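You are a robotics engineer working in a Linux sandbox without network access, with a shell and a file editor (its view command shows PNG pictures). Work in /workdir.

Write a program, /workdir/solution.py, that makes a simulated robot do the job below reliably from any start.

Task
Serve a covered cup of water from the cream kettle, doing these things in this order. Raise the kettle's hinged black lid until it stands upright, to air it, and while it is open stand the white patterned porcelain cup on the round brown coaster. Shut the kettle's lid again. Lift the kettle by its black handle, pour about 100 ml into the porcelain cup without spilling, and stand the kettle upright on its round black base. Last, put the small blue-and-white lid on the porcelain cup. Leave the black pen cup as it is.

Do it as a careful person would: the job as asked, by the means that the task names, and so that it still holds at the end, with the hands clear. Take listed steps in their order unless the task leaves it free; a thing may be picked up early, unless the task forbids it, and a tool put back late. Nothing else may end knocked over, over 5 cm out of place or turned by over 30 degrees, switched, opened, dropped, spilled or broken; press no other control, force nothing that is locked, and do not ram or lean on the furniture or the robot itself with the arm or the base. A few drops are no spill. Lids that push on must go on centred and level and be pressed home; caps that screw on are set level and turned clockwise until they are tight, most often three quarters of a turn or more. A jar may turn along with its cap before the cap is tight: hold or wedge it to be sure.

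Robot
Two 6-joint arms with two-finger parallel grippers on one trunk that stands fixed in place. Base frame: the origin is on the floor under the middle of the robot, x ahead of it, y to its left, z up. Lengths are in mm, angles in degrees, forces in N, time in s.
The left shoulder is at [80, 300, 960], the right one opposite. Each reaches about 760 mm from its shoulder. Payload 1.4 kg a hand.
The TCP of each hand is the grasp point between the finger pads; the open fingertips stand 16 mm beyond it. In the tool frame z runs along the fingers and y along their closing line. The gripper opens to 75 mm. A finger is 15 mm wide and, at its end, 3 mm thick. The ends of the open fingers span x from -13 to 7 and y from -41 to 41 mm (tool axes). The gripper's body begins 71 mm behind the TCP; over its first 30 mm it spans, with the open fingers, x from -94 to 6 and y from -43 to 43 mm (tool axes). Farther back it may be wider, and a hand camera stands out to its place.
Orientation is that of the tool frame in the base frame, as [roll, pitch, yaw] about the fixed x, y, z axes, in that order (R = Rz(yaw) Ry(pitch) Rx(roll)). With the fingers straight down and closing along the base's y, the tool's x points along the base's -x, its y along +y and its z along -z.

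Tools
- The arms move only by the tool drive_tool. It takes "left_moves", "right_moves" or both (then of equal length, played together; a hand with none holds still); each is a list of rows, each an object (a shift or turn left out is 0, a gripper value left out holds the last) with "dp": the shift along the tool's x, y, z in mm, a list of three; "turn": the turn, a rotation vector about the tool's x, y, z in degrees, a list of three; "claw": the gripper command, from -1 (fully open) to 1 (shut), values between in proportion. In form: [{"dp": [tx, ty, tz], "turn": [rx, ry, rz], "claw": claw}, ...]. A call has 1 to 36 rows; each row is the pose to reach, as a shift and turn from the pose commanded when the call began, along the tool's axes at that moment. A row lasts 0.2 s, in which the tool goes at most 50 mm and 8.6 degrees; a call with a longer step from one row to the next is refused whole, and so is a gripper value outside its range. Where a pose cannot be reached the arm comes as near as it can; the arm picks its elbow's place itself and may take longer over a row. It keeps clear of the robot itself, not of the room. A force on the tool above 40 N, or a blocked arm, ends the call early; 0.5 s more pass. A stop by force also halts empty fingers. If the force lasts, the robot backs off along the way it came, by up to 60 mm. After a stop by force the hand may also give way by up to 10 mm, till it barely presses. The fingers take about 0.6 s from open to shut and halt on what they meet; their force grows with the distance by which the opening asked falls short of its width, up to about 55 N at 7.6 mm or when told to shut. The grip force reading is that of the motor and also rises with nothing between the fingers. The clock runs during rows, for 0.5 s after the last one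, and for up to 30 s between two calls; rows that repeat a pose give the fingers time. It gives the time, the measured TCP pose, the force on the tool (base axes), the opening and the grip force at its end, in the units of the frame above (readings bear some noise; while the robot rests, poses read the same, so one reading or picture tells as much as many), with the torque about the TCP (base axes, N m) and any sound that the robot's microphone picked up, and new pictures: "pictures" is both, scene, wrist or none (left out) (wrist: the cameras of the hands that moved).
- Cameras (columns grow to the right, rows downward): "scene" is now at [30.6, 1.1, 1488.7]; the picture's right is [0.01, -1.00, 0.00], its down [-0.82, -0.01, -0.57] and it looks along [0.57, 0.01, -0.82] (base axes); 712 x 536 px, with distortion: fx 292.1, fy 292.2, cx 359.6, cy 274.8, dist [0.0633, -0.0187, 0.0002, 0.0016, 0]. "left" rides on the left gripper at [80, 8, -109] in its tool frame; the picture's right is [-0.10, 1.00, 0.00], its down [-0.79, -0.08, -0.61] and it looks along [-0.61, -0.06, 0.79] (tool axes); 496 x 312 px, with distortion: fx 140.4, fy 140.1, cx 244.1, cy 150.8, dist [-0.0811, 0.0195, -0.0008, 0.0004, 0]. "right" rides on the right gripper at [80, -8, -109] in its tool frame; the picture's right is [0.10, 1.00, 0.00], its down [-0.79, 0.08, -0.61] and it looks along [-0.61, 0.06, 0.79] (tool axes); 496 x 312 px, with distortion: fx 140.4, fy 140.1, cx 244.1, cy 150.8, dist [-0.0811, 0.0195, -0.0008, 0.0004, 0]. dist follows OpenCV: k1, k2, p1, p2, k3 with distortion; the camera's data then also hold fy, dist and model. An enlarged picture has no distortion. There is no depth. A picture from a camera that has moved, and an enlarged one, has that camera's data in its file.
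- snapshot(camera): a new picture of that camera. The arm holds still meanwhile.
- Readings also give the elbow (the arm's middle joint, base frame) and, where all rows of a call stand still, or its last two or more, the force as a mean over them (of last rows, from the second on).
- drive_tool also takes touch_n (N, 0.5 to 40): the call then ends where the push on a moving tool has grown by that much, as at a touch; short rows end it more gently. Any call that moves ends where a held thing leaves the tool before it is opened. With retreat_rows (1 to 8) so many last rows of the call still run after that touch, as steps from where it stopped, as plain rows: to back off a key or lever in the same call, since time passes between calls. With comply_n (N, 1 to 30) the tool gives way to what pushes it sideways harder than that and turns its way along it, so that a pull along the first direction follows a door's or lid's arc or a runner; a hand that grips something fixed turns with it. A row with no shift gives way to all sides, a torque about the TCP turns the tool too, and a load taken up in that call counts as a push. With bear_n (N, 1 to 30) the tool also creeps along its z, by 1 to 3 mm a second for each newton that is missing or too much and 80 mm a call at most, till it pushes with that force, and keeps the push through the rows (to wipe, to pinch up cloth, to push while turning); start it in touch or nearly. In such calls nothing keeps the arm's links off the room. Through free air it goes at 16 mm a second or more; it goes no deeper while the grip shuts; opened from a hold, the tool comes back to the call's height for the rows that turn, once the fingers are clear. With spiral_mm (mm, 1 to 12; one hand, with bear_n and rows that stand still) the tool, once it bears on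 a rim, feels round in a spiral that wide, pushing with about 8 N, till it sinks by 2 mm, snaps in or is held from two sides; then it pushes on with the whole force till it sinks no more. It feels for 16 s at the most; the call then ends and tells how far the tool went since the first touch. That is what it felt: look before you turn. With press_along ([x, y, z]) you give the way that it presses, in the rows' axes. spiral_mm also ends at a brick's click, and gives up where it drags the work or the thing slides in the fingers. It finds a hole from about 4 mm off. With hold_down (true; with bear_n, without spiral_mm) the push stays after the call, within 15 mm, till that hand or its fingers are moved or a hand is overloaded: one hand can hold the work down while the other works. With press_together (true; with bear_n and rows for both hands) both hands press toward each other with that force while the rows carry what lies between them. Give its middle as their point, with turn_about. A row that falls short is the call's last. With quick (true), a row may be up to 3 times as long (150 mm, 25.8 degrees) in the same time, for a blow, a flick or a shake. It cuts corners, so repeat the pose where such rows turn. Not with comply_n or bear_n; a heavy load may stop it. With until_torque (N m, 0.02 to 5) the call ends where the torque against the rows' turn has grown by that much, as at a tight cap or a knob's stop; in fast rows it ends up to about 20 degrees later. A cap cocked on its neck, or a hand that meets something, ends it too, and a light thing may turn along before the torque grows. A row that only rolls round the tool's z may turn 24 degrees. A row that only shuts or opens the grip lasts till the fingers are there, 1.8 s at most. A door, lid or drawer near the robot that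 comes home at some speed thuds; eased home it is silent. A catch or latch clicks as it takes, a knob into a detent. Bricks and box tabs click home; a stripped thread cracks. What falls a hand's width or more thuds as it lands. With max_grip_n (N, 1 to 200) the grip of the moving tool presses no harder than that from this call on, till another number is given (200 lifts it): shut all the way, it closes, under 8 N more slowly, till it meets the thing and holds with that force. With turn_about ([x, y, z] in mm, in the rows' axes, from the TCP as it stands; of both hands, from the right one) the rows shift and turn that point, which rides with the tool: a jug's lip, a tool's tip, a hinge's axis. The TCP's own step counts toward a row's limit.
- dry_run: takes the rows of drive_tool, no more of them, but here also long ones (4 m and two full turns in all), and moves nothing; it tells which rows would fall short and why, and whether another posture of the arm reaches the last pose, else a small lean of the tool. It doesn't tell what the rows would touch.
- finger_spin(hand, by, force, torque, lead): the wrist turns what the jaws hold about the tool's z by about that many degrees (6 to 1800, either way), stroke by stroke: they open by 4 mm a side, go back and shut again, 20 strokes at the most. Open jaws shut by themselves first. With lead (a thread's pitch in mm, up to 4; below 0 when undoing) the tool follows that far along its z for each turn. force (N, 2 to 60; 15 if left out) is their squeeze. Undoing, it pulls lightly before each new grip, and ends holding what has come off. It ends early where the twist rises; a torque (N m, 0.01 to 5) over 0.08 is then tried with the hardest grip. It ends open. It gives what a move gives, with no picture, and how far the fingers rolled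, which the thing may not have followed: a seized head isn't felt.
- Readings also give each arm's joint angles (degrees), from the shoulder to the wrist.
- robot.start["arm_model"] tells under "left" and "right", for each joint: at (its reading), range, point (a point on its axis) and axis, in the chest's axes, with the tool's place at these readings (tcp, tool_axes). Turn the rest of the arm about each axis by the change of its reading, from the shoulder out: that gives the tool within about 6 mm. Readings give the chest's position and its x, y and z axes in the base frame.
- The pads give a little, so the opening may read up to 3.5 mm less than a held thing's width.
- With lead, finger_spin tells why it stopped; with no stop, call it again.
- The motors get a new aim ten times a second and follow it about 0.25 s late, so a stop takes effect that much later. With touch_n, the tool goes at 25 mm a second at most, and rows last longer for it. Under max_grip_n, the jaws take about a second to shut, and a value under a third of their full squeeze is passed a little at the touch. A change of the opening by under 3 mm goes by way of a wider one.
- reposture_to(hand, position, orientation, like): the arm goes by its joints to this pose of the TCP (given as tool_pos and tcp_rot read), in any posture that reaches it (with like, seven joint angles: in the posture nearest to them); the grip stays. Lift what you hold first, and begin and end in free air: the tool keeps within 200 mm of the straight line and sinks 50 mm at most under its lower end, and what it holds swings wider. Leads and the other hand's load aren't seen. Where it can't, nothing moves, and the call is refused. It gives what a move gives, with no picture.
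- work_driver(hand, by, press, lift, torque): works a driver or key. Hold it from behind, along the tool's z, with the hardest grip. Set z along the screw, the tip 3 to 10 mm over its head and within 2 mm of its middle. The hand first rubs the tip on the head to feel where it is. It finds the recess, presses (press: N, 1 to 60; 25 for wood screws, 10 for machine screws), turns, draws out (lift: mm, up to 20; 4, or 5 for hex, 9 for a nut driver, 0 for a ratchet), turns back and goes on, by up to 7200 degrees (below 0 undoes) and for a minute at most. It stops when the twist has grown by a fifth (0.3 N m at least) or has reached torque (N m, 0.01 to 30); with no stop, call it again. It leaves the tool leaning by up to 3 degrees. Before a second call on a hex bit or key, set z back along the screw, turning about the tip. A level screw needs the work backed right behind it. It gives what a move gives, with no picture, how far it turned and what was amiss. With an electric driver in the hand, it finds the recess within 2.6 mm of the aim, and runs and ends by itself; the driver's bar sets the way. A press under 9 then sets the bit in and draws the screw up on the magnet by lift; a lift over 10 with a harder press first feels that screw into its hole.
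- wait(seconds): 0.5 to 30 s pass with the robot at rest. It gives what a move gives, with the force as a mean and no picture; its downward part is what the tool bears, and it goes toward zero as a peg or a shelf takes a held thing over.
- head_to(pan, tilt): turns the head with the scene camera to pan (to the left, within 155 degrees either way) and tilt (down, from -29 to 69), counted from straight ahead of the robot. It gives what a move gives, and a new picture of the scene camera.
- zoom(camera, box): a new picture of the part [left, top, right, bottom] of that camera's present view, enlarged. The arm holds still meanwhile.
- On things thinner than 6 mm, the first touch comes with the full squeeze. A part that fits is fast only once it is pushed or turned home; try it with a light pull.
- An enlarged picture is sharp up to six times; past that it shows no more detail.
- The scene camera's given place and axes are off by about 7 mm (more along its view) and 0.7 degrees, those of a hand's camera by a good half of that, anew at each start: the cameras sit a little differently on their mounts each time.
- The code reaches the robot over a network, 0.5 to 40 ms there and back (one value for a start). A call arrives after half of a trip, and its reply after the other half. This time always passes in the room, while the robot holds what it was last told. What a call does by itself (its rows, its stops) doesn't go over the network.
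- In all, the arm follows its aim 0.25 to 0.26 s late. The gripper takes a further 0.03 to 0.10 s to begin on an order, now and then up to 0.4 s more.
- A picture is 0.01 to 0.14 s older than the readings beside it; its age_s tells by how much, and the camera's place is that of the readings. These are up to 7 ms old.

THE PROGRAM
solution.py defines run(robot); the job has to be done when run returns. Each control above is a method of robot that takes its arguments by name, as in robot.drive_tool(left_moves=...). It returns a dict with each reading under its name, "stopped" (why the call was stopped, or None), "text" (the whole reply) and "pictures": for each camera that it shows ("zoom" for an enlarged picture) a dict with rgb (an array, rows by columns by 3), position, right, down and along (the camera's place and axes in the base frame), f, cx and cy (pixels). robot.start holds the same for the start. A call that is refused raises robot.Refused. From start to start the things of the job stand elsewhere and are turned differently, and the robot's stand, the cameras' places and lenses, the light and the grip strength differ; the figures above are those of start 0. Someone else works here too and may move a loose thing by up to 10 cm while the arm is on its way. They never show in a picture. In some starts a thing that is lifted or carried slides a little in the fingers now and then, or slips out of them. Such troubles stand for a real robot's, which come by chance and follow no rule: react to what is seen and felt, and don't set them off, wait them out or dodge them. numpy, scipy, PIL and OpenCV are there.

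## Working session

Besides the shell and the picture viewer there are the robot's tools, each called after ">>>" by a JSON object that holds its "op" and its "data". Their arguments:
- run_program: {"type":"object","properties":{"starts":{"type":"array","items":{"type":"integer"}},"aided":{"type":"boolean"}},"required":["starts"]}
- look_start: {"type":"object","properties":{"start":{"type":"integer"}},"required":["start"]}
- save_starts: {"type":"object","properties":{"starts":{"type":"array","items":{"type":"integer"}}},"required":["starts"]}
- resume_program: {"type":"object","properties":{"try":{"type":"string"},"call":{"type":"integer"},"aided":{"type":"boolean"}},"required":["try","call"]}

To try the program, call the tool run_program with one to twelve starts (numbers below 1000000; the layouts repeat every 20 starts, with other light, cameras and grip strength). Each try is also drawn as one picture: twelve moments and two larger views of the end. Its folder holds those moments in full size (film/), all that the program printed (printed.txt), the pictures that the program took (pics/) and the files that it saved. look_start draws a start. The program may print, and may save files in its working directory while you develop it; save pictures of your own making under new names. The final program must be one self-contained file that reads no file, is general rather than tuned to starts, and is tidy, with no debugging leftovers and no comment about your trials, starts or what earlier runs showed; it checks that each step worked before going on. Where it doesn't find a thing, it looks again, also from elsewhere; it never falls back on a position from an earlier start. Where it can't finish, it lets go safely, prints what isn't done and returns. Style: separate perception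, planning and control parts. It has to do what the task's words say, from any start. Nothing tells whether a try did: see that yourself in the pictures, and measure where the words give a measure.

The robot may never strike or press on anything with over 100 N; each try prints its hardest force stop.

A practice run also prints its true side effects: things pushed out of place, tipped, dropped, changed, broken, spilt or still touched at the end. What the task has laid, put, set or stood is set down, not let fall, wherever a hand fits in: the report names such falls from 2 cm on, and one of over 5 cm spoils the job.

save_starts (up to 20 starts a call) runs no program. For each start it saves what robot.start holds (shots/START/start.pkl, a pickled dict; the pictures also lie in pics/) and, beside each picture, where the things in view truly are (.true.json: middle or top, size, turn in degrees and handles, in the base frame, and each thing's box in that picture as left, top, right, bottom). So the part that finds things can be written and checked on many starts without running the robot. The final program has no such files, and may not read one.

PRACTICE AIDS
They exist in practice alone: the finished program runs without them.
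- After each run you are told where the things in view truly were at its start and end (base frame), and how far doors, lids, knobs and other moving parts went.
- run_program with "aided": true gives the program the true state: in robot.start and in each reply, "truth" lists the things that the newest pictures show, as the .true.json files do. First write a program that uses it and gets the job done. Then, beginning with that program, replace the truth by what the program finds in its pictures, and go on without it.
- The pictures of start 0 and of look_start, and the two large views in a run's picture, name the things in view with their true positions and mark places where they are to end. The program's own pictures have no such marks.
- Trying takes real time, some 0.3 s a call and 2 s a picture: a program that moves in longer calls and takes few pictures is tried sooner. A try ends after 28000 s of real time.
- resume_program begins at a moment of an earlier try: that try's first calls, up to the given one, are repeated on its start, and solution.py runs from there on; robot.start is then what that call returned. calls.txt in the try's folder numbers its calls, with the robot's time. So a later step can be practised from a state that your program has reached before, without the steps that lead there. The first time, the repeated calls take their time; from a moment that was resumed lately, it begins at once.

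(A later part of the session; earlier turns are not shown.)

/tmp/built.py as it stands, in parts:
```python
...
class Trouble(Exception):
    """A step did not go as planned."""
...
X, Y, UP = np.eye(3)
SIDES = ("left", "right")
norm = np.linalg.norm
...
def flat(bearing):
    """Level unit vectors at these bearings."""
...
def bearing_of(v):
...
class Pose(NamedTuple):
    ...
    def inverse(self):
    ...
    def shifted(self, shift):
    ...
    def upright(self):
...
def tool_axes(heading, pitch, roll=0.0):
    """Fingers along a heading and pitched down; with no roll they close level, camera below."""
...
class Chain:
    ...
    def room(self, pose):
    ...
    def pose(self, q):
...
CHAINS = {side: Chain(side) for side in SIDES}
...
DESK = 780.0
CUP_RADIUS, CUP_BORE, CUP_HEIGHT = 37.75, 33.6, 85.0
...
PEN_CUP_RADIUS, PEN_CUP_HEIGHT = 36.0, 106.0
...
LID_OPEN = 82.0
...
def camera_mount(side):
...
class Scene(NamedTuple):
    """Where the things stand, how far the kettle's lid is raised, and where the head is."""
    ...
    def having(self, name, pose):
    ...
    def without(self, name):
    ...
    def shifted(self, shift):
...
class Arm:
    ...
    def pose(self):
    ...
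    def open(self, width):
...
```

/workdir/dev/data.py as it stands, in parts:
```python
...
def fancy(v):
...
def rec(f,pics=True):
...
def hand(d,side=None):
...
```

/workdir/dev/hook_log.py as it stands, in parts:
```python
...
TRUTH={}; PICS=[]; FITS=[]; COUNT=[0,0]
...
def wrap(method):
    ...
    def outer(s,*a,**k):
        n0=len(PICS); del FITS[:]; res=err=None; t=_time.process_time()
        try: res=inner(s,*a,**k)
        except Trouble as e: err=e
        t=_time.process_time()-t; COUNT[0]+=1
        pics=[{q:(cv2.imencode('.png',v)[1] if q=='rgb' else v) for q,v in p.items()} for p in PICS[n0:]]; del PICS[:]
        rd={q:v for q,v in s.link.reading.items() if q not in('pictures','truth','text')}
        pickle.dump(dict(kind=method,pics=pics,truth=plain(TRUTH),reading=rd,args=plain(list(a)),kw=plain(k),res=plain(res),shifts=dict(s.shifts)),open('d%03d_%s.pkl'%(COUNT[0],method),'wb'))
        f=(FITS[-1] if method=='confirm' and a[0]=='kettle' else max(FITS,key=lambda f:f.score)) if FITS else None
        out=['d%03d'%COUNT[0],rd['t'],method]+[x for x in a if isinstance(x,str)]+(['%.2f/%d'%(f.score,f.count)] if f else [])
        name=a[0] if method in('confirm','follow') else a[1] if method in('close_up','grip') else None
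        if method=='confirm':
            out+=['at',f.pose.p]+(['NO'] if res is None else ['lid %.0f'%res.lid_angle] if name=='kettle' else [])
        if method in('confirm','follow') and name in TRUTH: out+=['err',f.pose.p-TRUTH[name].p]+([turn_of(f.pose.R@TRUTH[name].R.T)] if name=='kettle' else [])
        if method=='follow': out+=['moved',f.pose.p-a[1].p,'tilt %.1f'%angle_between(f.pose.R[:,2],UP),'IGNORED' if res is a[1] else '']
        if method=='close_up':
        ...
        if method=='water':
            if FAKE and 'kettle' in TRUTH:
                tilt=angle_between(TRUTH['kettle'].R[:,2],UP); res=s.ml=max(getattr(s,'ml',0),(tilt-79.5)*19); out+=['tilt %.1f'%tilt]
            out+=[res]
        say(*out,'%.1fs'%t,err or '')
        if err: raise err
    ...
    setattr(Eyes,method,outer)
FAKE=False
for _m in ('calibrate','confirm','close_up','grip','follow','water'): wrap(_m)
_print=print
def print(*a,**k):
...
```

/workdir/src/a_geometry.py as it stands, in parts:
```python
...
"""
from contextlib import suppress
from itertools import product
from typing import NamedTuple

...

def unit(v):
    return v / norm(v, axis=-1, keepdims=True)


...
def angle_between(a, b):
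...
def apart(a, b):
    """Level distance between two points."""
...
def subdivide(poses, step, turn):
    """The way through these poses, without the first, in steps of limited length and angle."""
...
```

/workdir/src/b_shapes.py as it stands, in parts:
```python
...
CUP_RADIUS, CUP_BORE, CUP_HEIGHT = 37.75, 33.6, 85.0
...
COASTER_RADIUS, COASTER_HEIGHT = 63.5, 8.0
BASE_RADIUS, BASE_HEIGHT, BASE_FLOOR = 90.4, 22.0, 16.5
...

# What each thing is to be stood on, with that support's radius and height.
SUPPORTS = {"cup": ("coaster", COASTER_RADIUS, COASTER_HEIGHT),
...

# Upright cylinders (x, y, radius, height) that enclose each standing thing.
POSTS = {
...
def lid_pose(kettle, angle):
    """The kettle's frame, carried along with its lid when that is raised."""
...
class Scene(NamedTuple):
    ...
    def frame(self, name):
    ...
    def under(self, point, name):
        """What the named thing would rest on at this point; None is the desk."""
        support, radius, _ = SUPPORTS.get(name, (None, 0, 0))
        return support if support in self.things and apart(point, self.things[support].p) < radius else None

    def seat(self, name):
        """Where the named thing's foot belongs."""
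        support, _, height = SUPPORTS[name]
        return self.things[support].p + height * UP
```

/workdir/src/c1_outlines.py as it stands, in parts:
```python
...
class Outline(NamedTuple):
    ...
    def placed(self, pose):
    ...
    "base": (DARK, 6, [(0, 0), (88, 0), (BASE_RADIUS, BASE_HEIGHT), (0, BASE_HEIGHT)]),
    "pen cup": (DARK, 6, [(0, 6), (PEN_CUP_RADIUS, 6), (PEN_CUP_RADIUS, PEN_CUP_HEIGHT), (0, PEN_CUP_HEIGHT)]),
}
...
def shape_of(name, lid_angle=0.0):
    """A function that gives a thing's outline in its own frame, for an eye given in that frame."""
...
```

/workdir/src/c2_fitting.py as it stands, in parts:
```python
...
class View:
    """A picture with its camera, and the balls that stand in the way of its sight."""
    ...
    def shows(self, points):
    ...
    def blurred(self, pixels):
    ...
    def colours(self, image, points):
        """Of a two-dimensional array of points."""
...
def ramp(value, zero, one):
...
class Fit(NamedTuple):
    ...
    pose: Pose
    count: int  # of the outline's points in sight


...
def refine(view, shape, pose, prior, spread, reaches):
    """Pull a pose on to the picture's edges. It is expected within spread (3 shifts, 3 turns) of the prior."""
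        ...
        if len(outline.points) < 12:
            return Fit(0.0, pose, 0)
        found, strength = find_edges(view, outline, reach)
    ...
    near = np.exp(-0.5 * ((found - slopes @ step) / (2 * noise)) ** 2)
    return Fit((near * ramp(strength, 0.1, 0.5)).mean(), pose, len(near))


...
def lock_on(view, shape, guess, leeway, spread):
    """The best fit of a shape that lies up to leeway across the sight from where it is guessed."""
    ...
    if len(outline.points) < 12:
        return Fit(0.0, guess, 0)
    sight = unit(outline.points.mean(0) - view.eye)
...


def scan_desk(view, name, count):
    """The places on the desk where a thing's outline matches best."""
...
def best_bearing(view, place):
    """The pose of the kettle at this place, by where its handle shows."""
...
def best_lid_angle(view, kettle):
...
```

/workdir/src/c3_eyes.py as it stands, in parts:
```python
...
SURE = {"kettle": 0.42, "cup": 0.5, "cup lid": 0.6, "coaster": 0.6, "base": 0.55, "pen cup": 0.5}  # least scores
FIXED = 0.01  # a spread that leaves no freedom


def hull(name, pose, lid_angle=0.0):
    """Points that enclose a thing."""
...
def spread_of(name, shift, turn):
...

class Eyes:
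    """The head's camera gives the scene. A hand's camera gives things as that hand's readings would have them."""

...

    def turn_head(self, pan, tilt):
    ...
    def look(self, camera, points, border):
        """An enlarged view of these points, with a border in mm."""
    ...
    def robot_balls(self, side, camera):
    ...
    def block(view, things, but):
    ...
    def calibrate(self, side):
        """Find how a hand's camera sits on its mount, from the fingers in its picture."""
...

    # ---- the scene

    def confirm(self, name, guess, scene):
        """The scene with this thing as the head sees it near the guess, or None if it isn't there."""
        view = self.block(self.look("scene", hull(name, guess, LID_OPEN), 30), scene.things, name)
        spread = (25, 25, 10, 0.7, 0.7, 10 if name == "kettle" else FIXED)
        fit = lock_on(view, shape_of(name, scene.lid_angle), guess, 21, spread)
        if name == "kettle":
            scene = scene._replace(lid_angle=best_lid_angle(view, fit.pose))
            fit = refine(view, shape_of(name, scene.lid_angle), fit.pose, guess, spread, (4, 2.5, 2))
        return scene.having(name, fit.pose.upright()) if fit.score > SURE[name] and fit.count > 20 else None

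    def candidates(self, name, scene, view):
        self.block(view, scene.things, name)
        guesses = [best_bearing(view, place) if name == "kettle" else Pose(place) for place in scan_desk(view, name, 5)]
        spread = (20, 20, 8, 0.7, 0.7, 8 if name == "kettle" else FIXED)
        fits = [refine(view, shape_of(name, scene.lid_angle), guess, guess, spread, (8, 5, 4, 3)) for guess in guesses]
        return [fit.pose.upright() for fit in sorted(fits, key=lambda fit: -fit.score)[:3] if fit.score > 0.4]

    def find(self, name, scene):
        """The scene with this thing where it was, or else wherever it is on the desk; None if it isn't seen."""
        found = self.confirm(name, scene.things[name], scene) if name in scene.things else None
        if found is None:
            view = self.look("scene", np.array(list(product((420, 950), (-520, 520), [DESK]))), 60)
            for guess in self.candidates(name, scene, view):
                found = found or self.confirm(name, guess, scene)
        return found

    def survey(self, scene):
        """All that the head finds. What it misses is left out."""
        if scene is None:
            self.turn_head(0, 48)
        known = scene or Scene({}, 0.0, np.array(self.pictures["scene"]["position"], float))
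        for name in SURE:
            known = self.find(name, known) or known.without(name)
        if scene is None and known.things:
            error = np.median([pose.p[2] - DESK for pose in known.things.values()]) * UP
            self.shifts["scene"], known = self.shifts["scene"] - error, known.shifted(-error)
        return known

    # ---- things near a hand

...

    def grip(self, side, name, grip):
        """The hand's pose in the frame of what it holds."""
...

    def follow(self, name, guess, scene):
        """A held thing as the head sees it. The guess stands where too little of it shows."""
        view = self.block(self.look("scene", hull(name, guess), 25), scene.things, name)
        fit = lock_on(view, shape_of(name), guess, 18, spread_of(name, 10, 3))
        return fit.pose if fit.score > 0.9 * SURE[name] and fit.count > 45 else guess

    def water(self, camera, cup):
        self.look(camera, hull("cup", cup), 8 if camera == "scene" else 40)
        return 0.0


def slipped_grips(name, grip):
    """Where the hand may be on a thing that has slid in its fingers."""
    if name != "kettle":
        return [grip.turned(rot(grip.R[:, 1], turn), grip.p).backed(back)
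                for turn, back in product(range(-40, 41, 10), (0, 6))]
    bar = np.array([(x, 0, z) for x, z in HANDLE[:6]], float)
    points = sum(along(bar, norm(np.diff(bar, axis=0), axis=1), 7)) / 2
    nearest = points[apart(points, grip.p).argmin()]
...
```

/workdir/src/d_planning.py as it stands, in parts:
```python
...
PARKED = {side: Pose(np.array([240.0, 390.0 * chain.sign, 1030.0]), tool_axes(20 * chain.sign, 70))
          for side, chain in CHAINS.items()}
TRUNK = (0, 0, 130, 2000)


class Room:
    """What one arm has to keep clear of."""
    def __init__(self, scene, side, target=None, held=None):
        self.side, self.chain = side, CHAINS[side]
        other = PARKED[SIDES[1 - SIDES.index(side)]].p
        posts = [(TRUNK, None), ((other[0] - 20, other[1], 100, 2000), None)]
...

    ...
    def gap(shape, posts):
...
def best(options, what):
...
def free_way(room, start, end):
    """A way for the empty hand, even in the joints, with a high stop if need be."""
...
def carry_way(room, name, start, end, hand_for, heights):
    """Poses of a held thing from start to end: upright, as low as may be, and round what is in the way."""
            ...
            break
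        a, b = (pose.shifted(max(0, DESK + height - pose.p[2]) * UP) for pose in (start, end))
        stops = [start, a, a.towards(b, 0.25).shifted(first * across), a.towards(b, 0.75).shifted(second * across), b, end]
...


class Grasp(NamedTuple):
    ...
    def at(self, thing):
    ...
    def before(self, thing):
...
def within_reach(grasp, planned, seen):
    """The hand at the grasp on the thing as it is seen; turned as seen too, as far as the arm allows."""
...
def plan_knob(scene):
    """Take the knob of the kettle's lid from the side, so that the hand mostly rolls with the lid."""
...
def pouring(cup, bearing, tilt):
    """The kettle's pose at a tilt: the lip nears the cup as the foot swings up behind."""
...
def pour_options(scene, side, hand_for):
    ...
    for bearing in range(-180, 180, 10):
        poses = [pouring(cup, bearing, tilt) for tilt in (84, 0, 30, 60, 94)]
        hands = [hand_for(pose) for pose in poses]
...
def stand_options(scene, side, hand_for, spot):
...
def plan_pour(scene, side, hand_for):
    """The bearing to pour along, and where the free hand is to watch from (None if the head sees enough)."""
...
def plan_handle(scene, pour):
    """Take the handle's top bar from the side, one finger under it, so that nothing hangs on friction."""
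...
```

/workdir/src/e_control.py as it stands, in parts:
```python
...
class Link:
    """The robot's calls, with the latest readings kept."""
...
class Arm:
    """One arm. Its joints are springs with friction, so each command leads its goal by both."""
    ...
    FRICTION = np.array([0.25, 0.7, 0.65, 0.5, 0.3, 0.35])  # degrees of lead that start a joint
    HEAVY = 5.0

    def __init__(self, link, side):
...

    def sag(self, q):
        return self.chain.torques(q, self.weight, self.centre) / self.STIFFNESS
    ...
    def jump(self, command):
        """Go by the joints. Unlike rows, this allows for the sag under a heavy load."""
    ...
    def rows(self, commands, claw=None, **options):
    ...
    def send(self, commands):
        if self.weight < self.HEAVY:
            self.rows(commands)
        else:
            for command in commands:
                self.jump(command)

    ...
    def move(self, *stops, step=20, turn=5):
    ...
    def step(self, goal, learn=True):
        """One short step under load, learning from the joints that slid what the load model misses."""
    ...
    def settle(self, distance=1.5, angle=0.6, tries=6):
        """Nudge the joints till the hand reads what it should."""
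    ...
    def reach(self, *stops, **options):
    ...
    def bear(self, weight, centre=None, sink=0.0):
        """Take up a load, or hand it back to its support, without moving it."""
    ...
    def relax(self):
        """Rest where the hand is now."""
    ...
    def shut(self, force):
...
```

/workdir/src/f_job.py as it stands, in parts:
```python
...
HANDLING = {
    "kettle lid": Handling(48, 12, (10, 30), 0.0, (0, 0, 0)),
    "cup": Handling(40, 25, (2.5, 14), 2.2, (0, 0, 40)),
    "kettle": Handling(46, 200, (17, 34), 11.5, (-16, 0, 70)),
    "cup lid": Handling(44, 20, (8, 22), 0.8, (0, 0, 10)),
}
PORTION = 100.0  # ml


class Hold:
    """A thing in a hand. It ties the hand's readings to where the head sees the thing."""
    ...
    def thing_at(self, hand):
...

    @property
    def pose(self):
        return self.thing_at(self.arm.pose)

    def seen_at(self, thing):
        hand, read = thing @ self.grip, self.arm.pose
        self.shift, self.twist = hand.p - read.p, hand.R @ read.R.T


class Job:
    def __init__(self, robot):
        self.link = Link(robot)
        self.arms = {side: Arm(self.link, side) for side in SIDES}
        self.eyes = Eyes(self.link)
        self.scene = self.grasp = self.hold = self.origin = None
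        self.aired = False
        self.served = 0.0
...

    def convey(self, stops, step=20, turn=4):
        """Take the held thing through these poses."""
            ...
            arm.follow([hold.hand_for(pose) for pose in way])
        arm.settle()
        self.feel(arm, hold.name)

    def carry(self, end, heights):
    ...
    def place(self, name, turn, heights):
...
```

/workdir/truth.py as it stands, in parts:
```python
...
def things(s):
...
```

```bash
cd /workdir && python3 - <<'EOF'
def sub(p,a,b,cnt=1):
    s=open(p).read(); assert s.count(a)>=1,(p,a); open(p,'w').write(s.replace(a,b) if cnt==0 else s.replace(a,b,cnt))
def between(p,a,b,new):
    s=open(p).read(); i=s.index(a); j=s.index(b,i) if b else len(s); open(p,'w').write(s[:i]+new+s[j:])
sub('src/c1_outlines.py','[(0, 6), (PEN_CUP_RADIUS, 6), (PEN_CUP_RADIUS, PEN_CUP_HEIGHT)','[(0, 6), (33, 6), (PEN_CUP_RADIUS, PEN_CUP_HEIGHT)')
# --- fitting
p='src/c2_fitting.py'
sub(p,'''    count: int  # of the outline's points in sight
''','''    share: float  # of the whole outline that is in sight
''')
sub(p,'Fit(0.0, pose, 0)','Fit(0.0, pose, 0.0)'); sub(p,'Fit(0.0, guess, 0)','Fit(0.0, guess, 0.0)')
sub(p,'''    return Fit((near * ramp(strength, 0.1, 0.5)).mean(), pose, len(near))''','''    return Fit((near * ramp(strength, 0.1, 0.5)).mean(), pose, len(near) / len(shape(pose.inverse().at(view.eye)).points))''')
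s=open(p).read().rstrip('\n')+'''


def water_level(view, cup):
    """The height in the cup at which its far wall turns darker and bluer; 0 where no water shows."""
    eye, heights = cup.inverse().at(view.eye), np.arange(CUP_HEIGHT - 4, 6, -0.25)
    wall = CUP_BORE * flat(bearing_of(-eye) + np.arange(-60, 61, 3)) + heights[:, None, None] * UP
    at_rim = wall + (eye - wall) * (CUP_HEIGHT - wall[..., 2:]) / (eye[2] - wall[..., 2:])
    shown = norm(at_rim[..., :2], axis=-1) < CUP_BORE - 1.5
    shown &= view.shows(cup.at(wall).reshape(-1, 3)).reshape(shown.shape)
    red, _, blue = np.moveaxis(np.log(view.colours(view.blurred(1.5), cup.at(wall)) + 10), -1, 0)
    dryness = red + 2 * (red - blue)
    falls = np.ma.array(dryness[:-16] - dryness[16:], mask=~(shown[:-16] & shown[16:]))
    scores = np.where(falls.count(1) >= 8, np.ma.median(falls, 1).filled(0), 0)
    row = scores.argmax()
    if scores[row] < 0.25:
        return 0.0
    band = slice(max(row - 4, 0), row + 21)
    steepest = np.gradient(dryness, axis=0)[band].argmin(0)[~np.ma.getmaskarray(falls)[row]]
    return float(np.median(heights[band][steepest]))


def volume_at(level):
    """What the cup holds (ml) when filled to this height."""
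    return float(np.interp(level, (8, 14, 24, 38, CUP_HEIGHT), (0, 16, 49, 97.5, 264)))


'''
open(p,'w').write(s)
# --- eyes
p='src/c3_eyes.py'
between(p,'SURE = ','FIXED','''SURE = {"kettle": 0.5, "cup": 0.6, "cup lid": 0.65, "coaster": 0.65, "base": 0.45, "pen cup": 0.5}  # least scores
''')
between(p,'    # ---- the scene','    def grip(self','''    # ---- the scene

    def confirm(self, name, guess, scene, camera):
        """The scene with this thing as the camera sees it near the guess, or None if it isn't there."""
        view = self.block(self.look(camera, hull(name, guess, LID_OPEN), 30), scene.things, name)
        spread = desk_spread(name, camera)
        fit = lock_on(view, shape_of(name, scene.lid_angle), guess, 21, spread)
        if name == "kettle":
            scene = scene._replace(lid_angle=best_lid_angle(view, fit.pose))
            fit = refine(view, shape_of(name, scene.lid_angle), fit.pose, guess, spread, (4, 2.5, 2))
        return scene.having(name, fit.pose.upright()) if is_sure(name, fit) else None

    def search(self, name, scene, camera="scene"):
        """The scene with this thing wherever the camera sees it on the desk, or None."""
        view = self.block(self.look(camera, DESK_CORNERS, 60), scene.things, name)
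        guesses = [best_bearing(view, place) if name == "kettle" else Pose(place) for place in scan_desk(view, name, 5)]
        fits = [refine(view, shape_of(name, scene.lid_angle), guess, guess, desk_spread(name, camera), (8, 5, 4, 3))
                for guess in guesses]
        for fit in sorted(fits, key=lambda fit: -fit.score)[:3]:
            found = fit.score > 0.4 and self.confirm(name, fit.pose.upright(), scene, camera)
            if found:
                return found
        return None

    def screened(self, name, scene):
        """Whether the arms or the other things hide this thing's place from the head."""
        view = View(self.pictures["scene"], self.shifts["scene"])
        view.blockers = np.vstack([self.robot_balls(side, "scene") for side in SIDES])
        outline = shape_of(name)(scene.things[name].inverse().at(view.eye)).placed(scene.things[name])
        return self.block(view, scene.things, name).shows(outline.points).mean() < 0.4

    def find(self, name, scene):
        """The scene brought up to date for this thing, which is left out if it is gone from sight."""
        if name not in scene.things:
            return self.search(name, scene) or scene
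        return (self.confirm(name, scene.things[name], scene, "scene") or self.search(name, scene)
                or (scene if self.screened(name, scene) else scene.without(name)))

    def survey(self, scene):
        for name in SURE:
            scene = self.find(name, scene)
        return scene

    def first_survey(self):
        """What the head finds, with its height corrected so that the things stand on the desk."""
        self.turn_head(0, 48)
        scene = self.survey(Scene({}, 0.0, np.array(self.pictures["scene"]["position"], float)))
        error = np.median([pose.p[2] - DESK for pose in scene.things.values()] or [0]) * UP
        self.shifts["scene"] = self.shifts["scene"] - error
        return scene.shifted(-error)

    # ---- things near a hand

    def close_up(self, side, name, guess, leeway, lid_angle=0.0, others=None):
        """A standing thing, as a hand's camera sees it near the guess."""
        view = self.block(self.look(side, hull(name, guess, lid_angle), leeway), others or {}, name)
        fit = lock_on(view, shape_of(name, lid_angle), guess, leeway, spread_of(name, leeway, 3))
        if not is_sure(name, fit, 0.85):
            raise Trouble(f"the {side} hand's camera does not find the {name}")
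        return fit.pose

''')
between(p,'    def follow(self','def slipped_grips','''    def follow(self, name, guess, scene):
        """A held thing as the head sees it. The guess stands where too little of it shows."""
        view = self.block(self.look("scene", hull(name, guess), 25), scene.things, name)
        fit = lock_on(view, shape_of(name), guess, 18, spread_of(name, 10, 3))
        return fit.pose if is_sure(name, fit) else guess

    def water(self, camera, scene):
        """How much water (ml) the cup holds."""
        guess, leeway = scene.things["cup"], 9 if camera == "scene" else 39
        view = self.block(self.look(camera, hull("cup", guess), leeway), scene.things, "cup")
        fit = lock_on(view, shape_of("cup"), guess, leeway, spread_of("cup", leeway, 1 if camera == "scene" else 3))
        if not is_sure("cup", fit, 0.85):
            raise Trouble("the cup is not seen where the water is to go")
        view.blockers = view.blockers[:0]
        return volume_at(water_level(view, fit.pose))


''')
sub(p,'''class Eyes:''','''def desk_spread(name, camera):
    rise, lean = (10, 0.7) if camera == "scene" else (25, 3)
    return (25, 25, rise, lean, lean, 10 if name == "kettle" else FIXED)


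def is_sure(name, fit, strictness=1.0):
    """Whether a fit is good enough; the less of the thing shows, the better that has to fit."""
    return fit.share > 0.15 and fit.score > strictness * (SURE[name] + 0.8 * max(0, 0.45 - fit.share))


class Eyes:''')
sub(p,'''FIXED = 0.01  # a spread that leaves no freedom
''','''FIXED = 0.01  # a spread that leaves no freedom
DESK_CORNERS = np.array(list(product((420, 950), (-520, 520), [DESK])))
''')
# --- planning
p='src/d_planning.py'
sub(p,'''        a, b = (pose.shifted(max(0, DESK + height - pose.p[2]) * UP) for pose in (start, end))''','''        a, b = (pose.shifted((max(DESK + height, start.p[2], end.p[2]) - pose.p[2]) * UP) for pose in (start, end))''')
sub(p,'for tilt in (84, 0, 30, 60, 94)]','for tilt in (84, 0, 15, 30, 45, 60, 94)]')
sub(p,'''TRUNK = (0, 0, 130, 2000)
''','''LOOKOUTS = {side: Pose(np.array([520.0, 260.0 * chain.sign, 1130.0]), tool_axes(-35 * chain.sign, 70))
            for side, chain in CHAINS.items()}
TRUNK = (0, 0, 130, 2000)
''')
EOF
python3 - <<'EOF'
exec(open('/workdir/dev/data.py').read())
for s in SIDES:
    for x,z,pitch,roll in product((440,480,520),(1080,1130),(40,55,70),(0,)):
        h=Pose(np.array([x,260.*CHAINS[s].sign,z]),tool_axes(-35*CHAINS[s].sign,pitch,roll))
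        if s=='left': print(x,z,pitch,'%.0f'%CHAINS[s].room(h),h.at(camera_mount(s)),h.R@[-.61,0,.79])
for k in (66,90,93,96,99,102,105,108,111,120,132):
    d=rec(glob.glob('/workdir/runs/028_*/d%03d_*.pkl'%k)[0])
    cup=fancy(d['args'][1]); v=View(d['pics'][0],d['shifts']['scene'])
    f=lock_on(v,shape_of('cup'),cup,9,spread_of('cup',9,1)); l=water_level(v,f.pose); print(k,'%.2f'%f.score,l,volume_at(l))
EOF
```

```text
440 1080 40 86 [ 334.1  343.9 1088.8] [ 0.8 -0.6 -0. ]
440 1080 55 45 [ 339.7  340.  1123.4] [ 0.8 -0.5 -0.3]
440 1080 70 2 [ 352.5  331.1 1155.1] [ 0.7 -0.5 -0.5]
440 1130 40 63 [ 334.1  343.9 1138.8] [ 0.8 -0.6 -0. ]
440 1130 55 17 [ 339.7  340.  1173.4] [ 0.8 -0.5 -0.3]
440 1130 70 -45 [ 352.5  331.1 1205.1] [ 0.7 -0.5 -0.5]
480 1080 40 87 [ 374.1  343.9 1088.8] [ 0.8 -0.6 -0. ]
480 1080 55 40 [ 379.7  340.  1123.4] [ 0.8 -0.5 -0.3]
480 1080 70 -23 [ 392.5  331.1 1155.1] [ 0.7 -0.5 -0.5]
480 1130 40 62 [ 374.1  343.9 1138.8] [ 0.8 -0.6 -0. ]
480 1130 55 5 [ 379.7  340.  1173.4] [ 0.8 -0.5 -0.3]
480 1130 70 -38 [ 392.5  331.1 1205.1] [ 0.7 -0.5 -0.5]
520 1080 40 76 [ 414.1  343.9 1088.8] [ 0.8 -0.6 -0. ]
520 1080 55 21 [ 419.7  340.  1123.4] [ 0.8 -0.5 -0.3]
520 1080 70 -28 [ 432.5  331.1 1155.1] [ 0.7 -0.5 -0.5]
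520 1130 40 39 [ 414.1  343.9 1138.8] [ 0.8 -0.6 -0. ]
520 1130 55 -15 [ 419.7  340.  1173.4] [ 0.8 -0.5 -0.3]
520 1130 70 -62 [ 432.5  331.1 1205.1] [ 0.7 -0.5 -0.5]
66 0.94 0.0 0.0
90 0.91 0.0 0.0
93 0.92 0.0 0.0
96 0.91 0.0 0.0
99 0.90 0.0 0.0
102 0.90 11.0 8.0
105 0.89 22.0 42.4
108 0.89 26.75 58.526785714285715
111 0.91 32.0 76.71428571428572
120 0.96 37.5 95.76785714285714
132 0.96 37.75 96.63392857142858
```

```bash
cd /workdir && cat > dev/ed.py <<'EOF'
def sub(p,a,b,cnt=1):
    s=open(p).read(); assert s.count(a)>=1,(p,a); open(p,'w').write(s.replace(a,b) if cnt==0 else s.replace(a,b,cnt))
def between(p,a,b,new):
    s=open(p).read(); i=s.index(a); j=s.index(b,i) if b else len(s); open(p,'w').write(s[:i]+new+s[j:])
EOF
python3 - <<'EOF'
exec(open('dev/ed.py').read())
sub('src/d_planning.py','Pose(np.array([520.0, 260.0 * chain.sign, 1130.0]), tool_axes(-35 * chain.sign, 70))','Pose(np.array([500.0, 340.0 * chain.sign, 1100.0]), tool_axes(-40 * chain.sign, 45))')
sub('src/c3_eyes.py','''    # ---- things near a hand
''','''    # ---- what the hands' cameras see

    def search_aside(self, side, name, scene):
        """Like search, with a hand's camera. The kettle, where it is known, ties that view to the head's."""
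        found = self.search(name, scene, side)
        if found is None:
            return scene
        pose = found.things[name]
        if "kettle" in scene.things:
            with suppress(Trouble):
                kettle = scene.things["kettle"]
                pose = kettle @ self.close_up(side, "kettle", kettle, 60, scene.lid_angle).inverse() @ pose
        return found.having(name, Pose(np.append(pose.p[:2], DESK), pose.upright().R))
''')
p='src/f_job.py'
sub(p,'''PORTION = 100.0  # ml
''','''PORTION, ENOUGH = 100.0, 88.0  # ml
LOW_CARRY, KETTLE_CARRY = (20, 35, 60, 110, 135), (50, 75, 125)  # heights to choose from
''')
between(p,'class Job:',None,'''class Step(NamedTuple):
    what: str
    needs: tuple
    act: Callable
    done: Callable


class Job:
    TRIES = 6

    def __init__(self, robot):
        self.link = Link(robot)
        self.arms = {side: Arm(self.link, side) for side in SIDES}
        self.eyes = Eyes(self.link)
        self.scene = self.grasp = self.hold = self.origin = None
        self.aired, self.served = False, 0.0
        self.steps = [
            Step("raise the kettle's lid", ("kettle",), lambda: self.swing_lid(LID_OPEN + 3),
                 lambda: self.aired or self.scene.lid_angle > 74),
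            Step("stand the cup on the coaster", ("cup", "coaster"), lambda: self.transfer(plan_cup),
                 lambda: self.scene.seated("cup")),
            Step("shut the kettle's lid", ("kettle",), lambda: self.swing_lid(-1),
                 lambda: self.aired and self.scene.lid_angle < 4),
            Step("pour the water", ("kettle", "cup"), self.serve, lambda: self.served > ENOUGH),
            Step("stand the kettle on its base", ("kettle", "base"), self.serve, lambda: self.scene.seated("kettle")),
            Step("put the lid on the cup", ("cup lid", "cup"), lambda: self.transfer(plan_cup_lid),
                 lambda: self.scene.seated("cup lid"))]

    def do(self):
        """Work on the first step that the cameras don't show to be done, till there is none."""
        tries, left = Counter(), self.steps
        try:
            self.get_ready()
            while left := self.steps_left():
                tries[left[0].what] += 1
                if tries[left[0].what] > self.TRIES:
                    raise Trouble(f"{self.TRIES} tries to {left[0].what} failed")
                self.attempt(left[0])
        except Trouble as trouble:
            print(f"Stopped, because {trouble}. Not done: {'; '.join(step.what for step in left)}.")
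        else:
            print(f"Done: the covered cup holds about {self.served:.0f} ml.")

    def steps_left(self):
        self.aired = self.aired or (self.scene.lid_angle > 74 and self.scene.seated("cup"))
        return [step for step in self.steps if not step.done()]

    def attempt(self, step):
        try:
            for name in step.needs:
                self.look_for(name)
            step.act()
        except Trouble as trouble:
            print(f"While trying to {step.what}: {trouble}.")
        self.put_back()
        self.withdraw()
        self.scene = self.eyes.survey(self.scene)

    def get_ready(self):
        for side, arm in self.arms.items():
            arm.move(arm.goal.shifted(100 * UP), step=30)
            seen = self.eyes.calibrate(side)
            arm.move(PARKED[side], step=30)
            if not seen:
                self.eyes.calibrate(side)
        self.scene = self.eyes.first_survey()

    def look_for(self, name):
        """Make sure that a thing's place is known: what the head misses, a hand seeks from the side."""
        for side in SIDES:
            if name not in self.scene.things:
                self.travel(side, LOOKOUTS[side])
                self.scene = self.eyes.search_aside(side, name, self.scene)
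                self.travel(side, PARKED[side])
        if name not in self.scene.things:
            raise Trouble(f"the {name} is not to be seen")

    def has_moved(self, name):
        """Look at a thing again, and tell whether it has left its place."""
        scene = self.scene_now()
        before, self.scene = scene.things.get(name), self.eyes.find(name, scene)
        if name not in self.scene.things:
            raise Trouble(f"the {name} is not to be seen")
        return before is None or apart(before.p, self.scene.things[name].p) > 12

    def scene_now(self):
        return self.scene.having(self.hold.name, self.hold.pose) if self.hold else self.scene

    # ---- taking, carrying and letting go

    def travel(self, side, goal):
        """Move an empty hand."""
        self.arms[side].follow(free_way(Room(self.scene_now(), side), self.arms[side].goal, goal))

    def take(self, grasp):
        """Close in on a thing under the hand's camera and grip it. Gives the hold."""
        arm, name, handling = self.arms[grasp.side], grasp.target, HANDLING[grasp.target]
        whole = "kettle" if name == "kettle lid" else name
        arm.open(handling.opening)
        self.travel(grasp.side, grasp.before(self.scene.frame(name)))
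        if self.has_moved(whole):
            raise Trouble(f"the {whole} has been moved")
        self.grasp, self.origin, seen = grasp, self.scene.frame(name), self.scene
        for part, leeway in ((0.6, 36), (0.25, 12), (0.0, 9)):
            pose = self.eyes.close_up(grasp.side, whole, seen.things[whole], leeway, seen.lid_angle)
            seen = seen.having(whole, pose)
            arm.reach(within_reach(grasp, self.origin, seen.frame(name)) @ Pose(part * grasp.approach))
        arm.shut(handling.force)
        hold = Hold(arm, name, seen.frame(name).inverse() @ arm.goal)
        hold.check()
        hold.seen_at(self.origin)
        return hold

    def pick_up(self, grasp, height):
        hold = self.hold = self.take(grasp)
        handling = HANDLING[hold.name]
        hold.arm.bear(handling.weight, hold.grip.inverse().at(handling.centre))
        self.convey([self.origin.shifted(height * UP)], step=10)
        self.observe()

    def observe(self):
        """See how the held thing lies in the fingers, and where that puts it."""
        hold = self.hold
        hold.check()
        hold.grip = self.eyes.grip(hold.arm.side, hold.name, hold.grip)
        hold.seen_at(self.eyes.follow(hold.name, hold.pose, self.scene))

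    def align(self):
        """Observe, and place a small thing by the support that its own hand's camera sees below it."""
        self.observe()
        hold, support = self.hold, self.scene.under(self.hold.pose.p, self.hold.name)
        if support and hold.name != "kettle":
            held, below = hold.arm.pose @ hold.grip.inverse(), self.scene.things[support]
            guess = held @ hold.pose.inverse() @ below
            seen = self.eyes.close_up(hold.arm.side, support, guess, 27, others={hold.name: held})
            hold.seen_at(below @ seen.inverse() @ held)

    def convey(self, stops, step=20, turn=4):
        """Take the held thing through these poses; a heavy one step by step, with an eye on it."""
        hold, arm, count = self.hold, self.hold.arm, 0
        if arm.laden:
            while stops:
                way, width, count = subdivide([hold.thing_at(arm.goal), stops[0]], step, turn), arm.width, count + 1
                arm.step(hold.hand_for(way[0]))
                stops = stops[len(way) == 1:]
                if abs(arm.width - width) > 0.8 or count % 6 == 0:
                    self.observe()
        else:
            arm.follow([hold.hand_for(pose) for pose in subdivide([hold.thing_at(arm.goal), *stops], step, turn)])
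        arm.settle()
        hold.check()

    def carry(self, end):
        hold = self.hold
        heights = KETTLE_CARRY if hold.arm.laden else LOW_CARRY
        room = Room(self.scene, hold.arm.side, held=hold.name)
        self.convey(carry_way(room, hold.name, hold.pose, end, hold.hand_for, heights)[1:])

    def set_down(self, goal):
        """From a little above the goal."""
        hold, arm = self.hold, self.hold.arm
        for height in (14, 8):
            self.align()
            self.convey([goal.shifted(height * UP)], step=8)
        for pose in subdivide([goal.shifted(8 * UP), goal.shifted(-4 * UP)], 5, 4):
            arm.step(hold.hand_for(pose), learn=False)
        arm.bear(0.0, sink=10 * arm.laden)
        self.scene, self.hold = self.scene.having(hold.name, goal), None

    def put_on_support(self, turn_for):
        """Carry the held thing over its support, which may be moved meanwhile, and set it down there."""
        name = self.hold.name
        support = SUPPORTS[name][0]
        self.has_moved(support)
        for _ in range(4):
            turn = turn_for(self.scene.seat(name))
            self.carry(Pose(self.scene.seat(name) + 28 * UP, turn))
            self.observe()
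            if not self.has_moved(support):
                return self.set_down(Pose(self.scene.seat(name), turn))
        raise Trouble(f"the {support} does not stay in place")

    def put_back(self):
        """Return whatever is still held to where it was taken from, or else stand it down where it is."""
        for home in (True, True, False):
            if self.hold and self.hold.is_sound():
                try:
                    self.observe()
                    pose = self.hold.pose.upright()
                    goal = self.origin if home else Pose(np.append(pose.p[:2], DESK), pose.R)
                    self.carry(goal.shifted(28 * UP))
                    self.set_down(goal)
                except Trouble as trouble:
                    print(f"While putting the {self.hold.name} back: {trouble}.")
        self.hold = None

    def withdraw(self):
        """Open, back away and park."""
        if self.grasp:
            arm, grasp, self.grasp = self.arms[self.grasp.side], self.grasp, None
            arm.relax()
            arm.open(HANDLING[grasp.target].opening)
            with suppress(Trouble):
                arm.move(arm.goal @ Pose(grasp.approach), step=15)
        for side in 2 * SIDES:
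            if self.arms[side].goal.gap(PARKED[side])[0] > 30:
                with suppress(Trouble):
                    self.travel(side, PARKED[side])

    # ---- the steps

    def swing_lid(self, angle):
        hold = self.take(plan_knob(self.scene))
        kettle = self.scene.things["kettle"]
        angles = np.linspace(self.scene.lid_angle, angle, 22)[1:]
        hold.arm.follow([hold.hand_for(lid_pose(kettle, now)) for now in angles])
        hold.arm.settle()
        self.scene = self.scene._replace(lid_angle=angle)

    def transfer(self, plan):
        """Move a small thing on to its support."""
        grasp, goal = plan(self.scene)
        self.pick_up(grasp, 20)
        self.put_on_support(lambda seat: goal.R)

    def serve(self):
        """Lift the kettle, pour what the cup lacks, and stand the kettle on its base."""
        self.pick_up(plan_handle(self.scene, self.served <= ENOUGH), 45)
        side, hand_for = self.hold.arm.side, self.hold.hand_for
        for _ in range(3):
            if self.served <= ENOUGH:
                self.pour(*plan_pour(self.scene, side, hand_for))
        self.put_on_support(lambda seat: best(stand_options(self.scene, side, hand_for, seat), "reach the base").R)

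    def pour(self, bearing, lookout):
        cup, side = self.scene.things["cup"], self.hold.arm.side
        self.carry(pouring(cup, bearing, 0))
        self.observe()
        if self.has_moved("cup"):
            raise Trouble("the cup has been moved")
        camera = "scene" if lookout is None else other_side(side)
        try:
            if lookout is not None:
                self.travel(camera, lookout)
            self.served = self.eyes.water(camera, self.scene_now())
            self.convey([pouring(cup, bearing, tilt) for tilt in (30, 60, 72)])
            self.meter(camera, lambda tilt: pouring(cup, bearing, tilt), 72)
            self.served = self.eyes.water(camera, self.scene_now())
        finally:
            tilt = angle_between(self.hold.pose.R[:, 2], UP)
            self.convey([pouring(cup, bearing, back) for back in (60, 30, 0) if back <= tilt])
            self.observe()
            if lookout is not None:
                self.travel(camera, PARKED[camera])

    def meter(self, camera, pose_at, tilt):
        """Tip the kettle ever more slowly as the cup fills, allowing for the water that is on its way."""
        while tilt < 90:
            self.observe()
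            before, self.served = self.served, self.eyes.water(camera, self.scene_now())
            lack = PORTION - self.served - max(0, self.served - before)
            if lack < 3:
                return self.convey([pose_at(tilt - 8), pose_at(60)])
            tilt += np.clip(lack / 40, 0.2, 1)
            self.convey([pose_at(tilt)], settle=False)
        raise Trouble("no more water is seen to reach the cup")


def run(robot):
    Job(robot).do()
''')
sub(p,'def convey(self, stops, step=20, turn=4):','def convey(self, stops, step=20, turn=4, settle=True):')
sub(p,'''        arm.settle()
        hold.check()
''','''        hold.check()
        if settle:
            arm.settle()
''')
sub(p,'''        self.shift, self.twist = hand.p - read.p, hand.R @ read.R.T
''','''        self.shift, self.twist = hand.p - read.p, hand.R @ read.R.T

    def is_sound(self):
        least, most = HANDLING[self.name].widths
        return least < self.arm.width < most

    def check(self):
        if not self.is_sound():
            raise Trouble(f"the {self.name} is not in the fingers, which are {self.arm.width:.0f} mm apart")
''')
sub('src/a_geometry.py','''from contextlib import suppress
from itertools import product
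from typing import NamedTuple''','''from collections import Counter
from contextlib import suppress
from itertools import product
from typing import Callable, NamedTuple''')
sub('src/a_geometry.py','''def unit(v):''','''def other_side(side):
    return SIDES[1 - SIDES.index(side)]


def unit(v):''')
sub('src/d_planning.py','SIDES[1 - SIDES.index(side)]','other_side(side)',0)
p='src/b_shapes.py'
between(p,'# What each thing is','# Upright cyl','''# What each thing is to be stood on, with that support's radius and height, and how far off centre will do.
SUPPORTS = {"cup": ("coaster", COASTER_RADIUS, COASTER_HEIGHT, 18),
            "kettle": ("base", BASE_RADIUS, BASE_FLOOR, 12),
            "cup lid": ("cup", CUP_RADIUS, CUP_HEIGHT, 6)}

''')
sub(p,'support, radius, _ = SUPPORTS.get(name, (None, 0, 0))','support, radius, _, _ = SUPPORTS[name]')
sub(p,'''        support, _, height = SUPPORTS[name]
        return self.things[support].p + height * UP
''','''        support, _, height, _ = SUPPORTS[name]
        return self.things[support].p + height * UP

    def seated(self, name):
        support, _, _, tolerance = SUPPORTS[name]
        if name not in self.things or support not in self.things:
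            return False
        off = self.things[name].p - self.seat(name)
        return norm(off[:2]) < tolerance and abs(off[2]) < 10
''')
p='src/e_control.py'
sub(p,'''    HEAVY = 5.0
''','')
sub(p,'''    def sag(self, q):''','''    @property
    def laden(self):
        return self.weight > 5

    def sag(self, q):''')
sub(p,'''        if self.weight < self.HEAVY:
            self.rows(commands)
        else:
            for command in commands:
                self.jump(command)''','''        if self.laden:
            for command in commands:
                self.jump(command)
        else:
            self.rows(commands)''')
p='dev/hook_log.py'
sub(p,"'%.2f/%d'%(f.score,f.count)","'%.2f/%.2f'%(f.score,f.share)")
between(p,"            if FAKE and","            out+=[res]","            if 'kettle' in TRUTH: out+=['tilt %.1f'%angle_between(TRUTH['kettle'].R[:,2],UP)]\n")
sub(p,"FAKE=False\n","")
sub(p,"('calibrate','confirm','close_up','grip','follow','water')","('calibrate','confirm','close_up','grip','follow','water')")
EOF
./build.sh log && python3 -c "
import ast;ast.parse(open('/workdir/solution.py').read())" && python3 -m pyflakes solution.py 2>&1 | head; cd /tmp && (python3 /workdir/dev/plantest.py 0 1 3 6 7 > /tmp/a.txt & python3 /workdir/dev/plantest.py 8 12 14 15 17 > /tmp/b.txt; wait; cat /tmp/a.txt /tmp/b.txt | cut -d'|' -f4-); python3 -c "
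exec(open('/workdir/dev/data.py').read()); print([CHAINS[s].room(LOOKOUTS[s]) for s in SIDES])"
```

```text
python3.13: No module named pyflakes
 handle r h12 p-0 R56 | b130 v1.0 | z52 | stand b70 | z52 | lid r h1 p55 R132>r h25 p55 R92 | z115 1s
 handle r h2 p-0 R56 | b130 v1.0 | z52 | stand b90 | z52 | lid r h1 p55 R102>r h17 p55 R90 | z115 1s
 handle l h2 p-0 R53 | b40 v0.0 | z52 | watch [ 45.1 -81.4 321.6] | stand b40 | z52 | lid l h-35 p55 R83>l h-18 p55 R131 | z115 2s
 handle l h2 p-0 R56 | b40 v0.0 | z52 | watch [ 36.7 -85.7 321.6] | stand b40 | z52 | lid r h24 p45 R132>r h35 p45 R59 | z115 2s
 handle l h12 p-0 R56 | b30 v0.0 | z52 | watch [  8.8 -98.  324.7] | stand b40 | z52 | lid l h-37 p45 R63>l h-17 p45 R137 | z115 2s
 handle l h2 p-0 R35 | b40 v0.0 | z125 | watch [ 39.2 -91.5 297.1] | stand b50 | z52 | lid l h-34 p68 R67>l h-16 p68 R84 | z115 2s
 handle l h-1 p-0 R41 | b-150 v1.0 | z52 | stand b-90 | z52 | lid r h-14 p68 R71>r h11 p68 R101 | z115 1s
 handle r h12 p-0 R56 | b90 v1.0 | z75 | stand b70 | z52 | lid r h3 p55 R120>r h21 p55 R105 | z115 2s
 handle r h2 p-0 R42 | b80 v1.0 | z125 | stand b60 | z52 | lid r h-13 p68 R121>r h8 p68 R97 | z115 2s
 handle r h12 p-0 R28 | b130 v1.0 | z52 | stand b80 | z52 | lid r h21 p45 R104>r h33 p45 R71 | z115 1s
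[np.float64(33.013276194469114), np.float64(33.013276194469114)]
```

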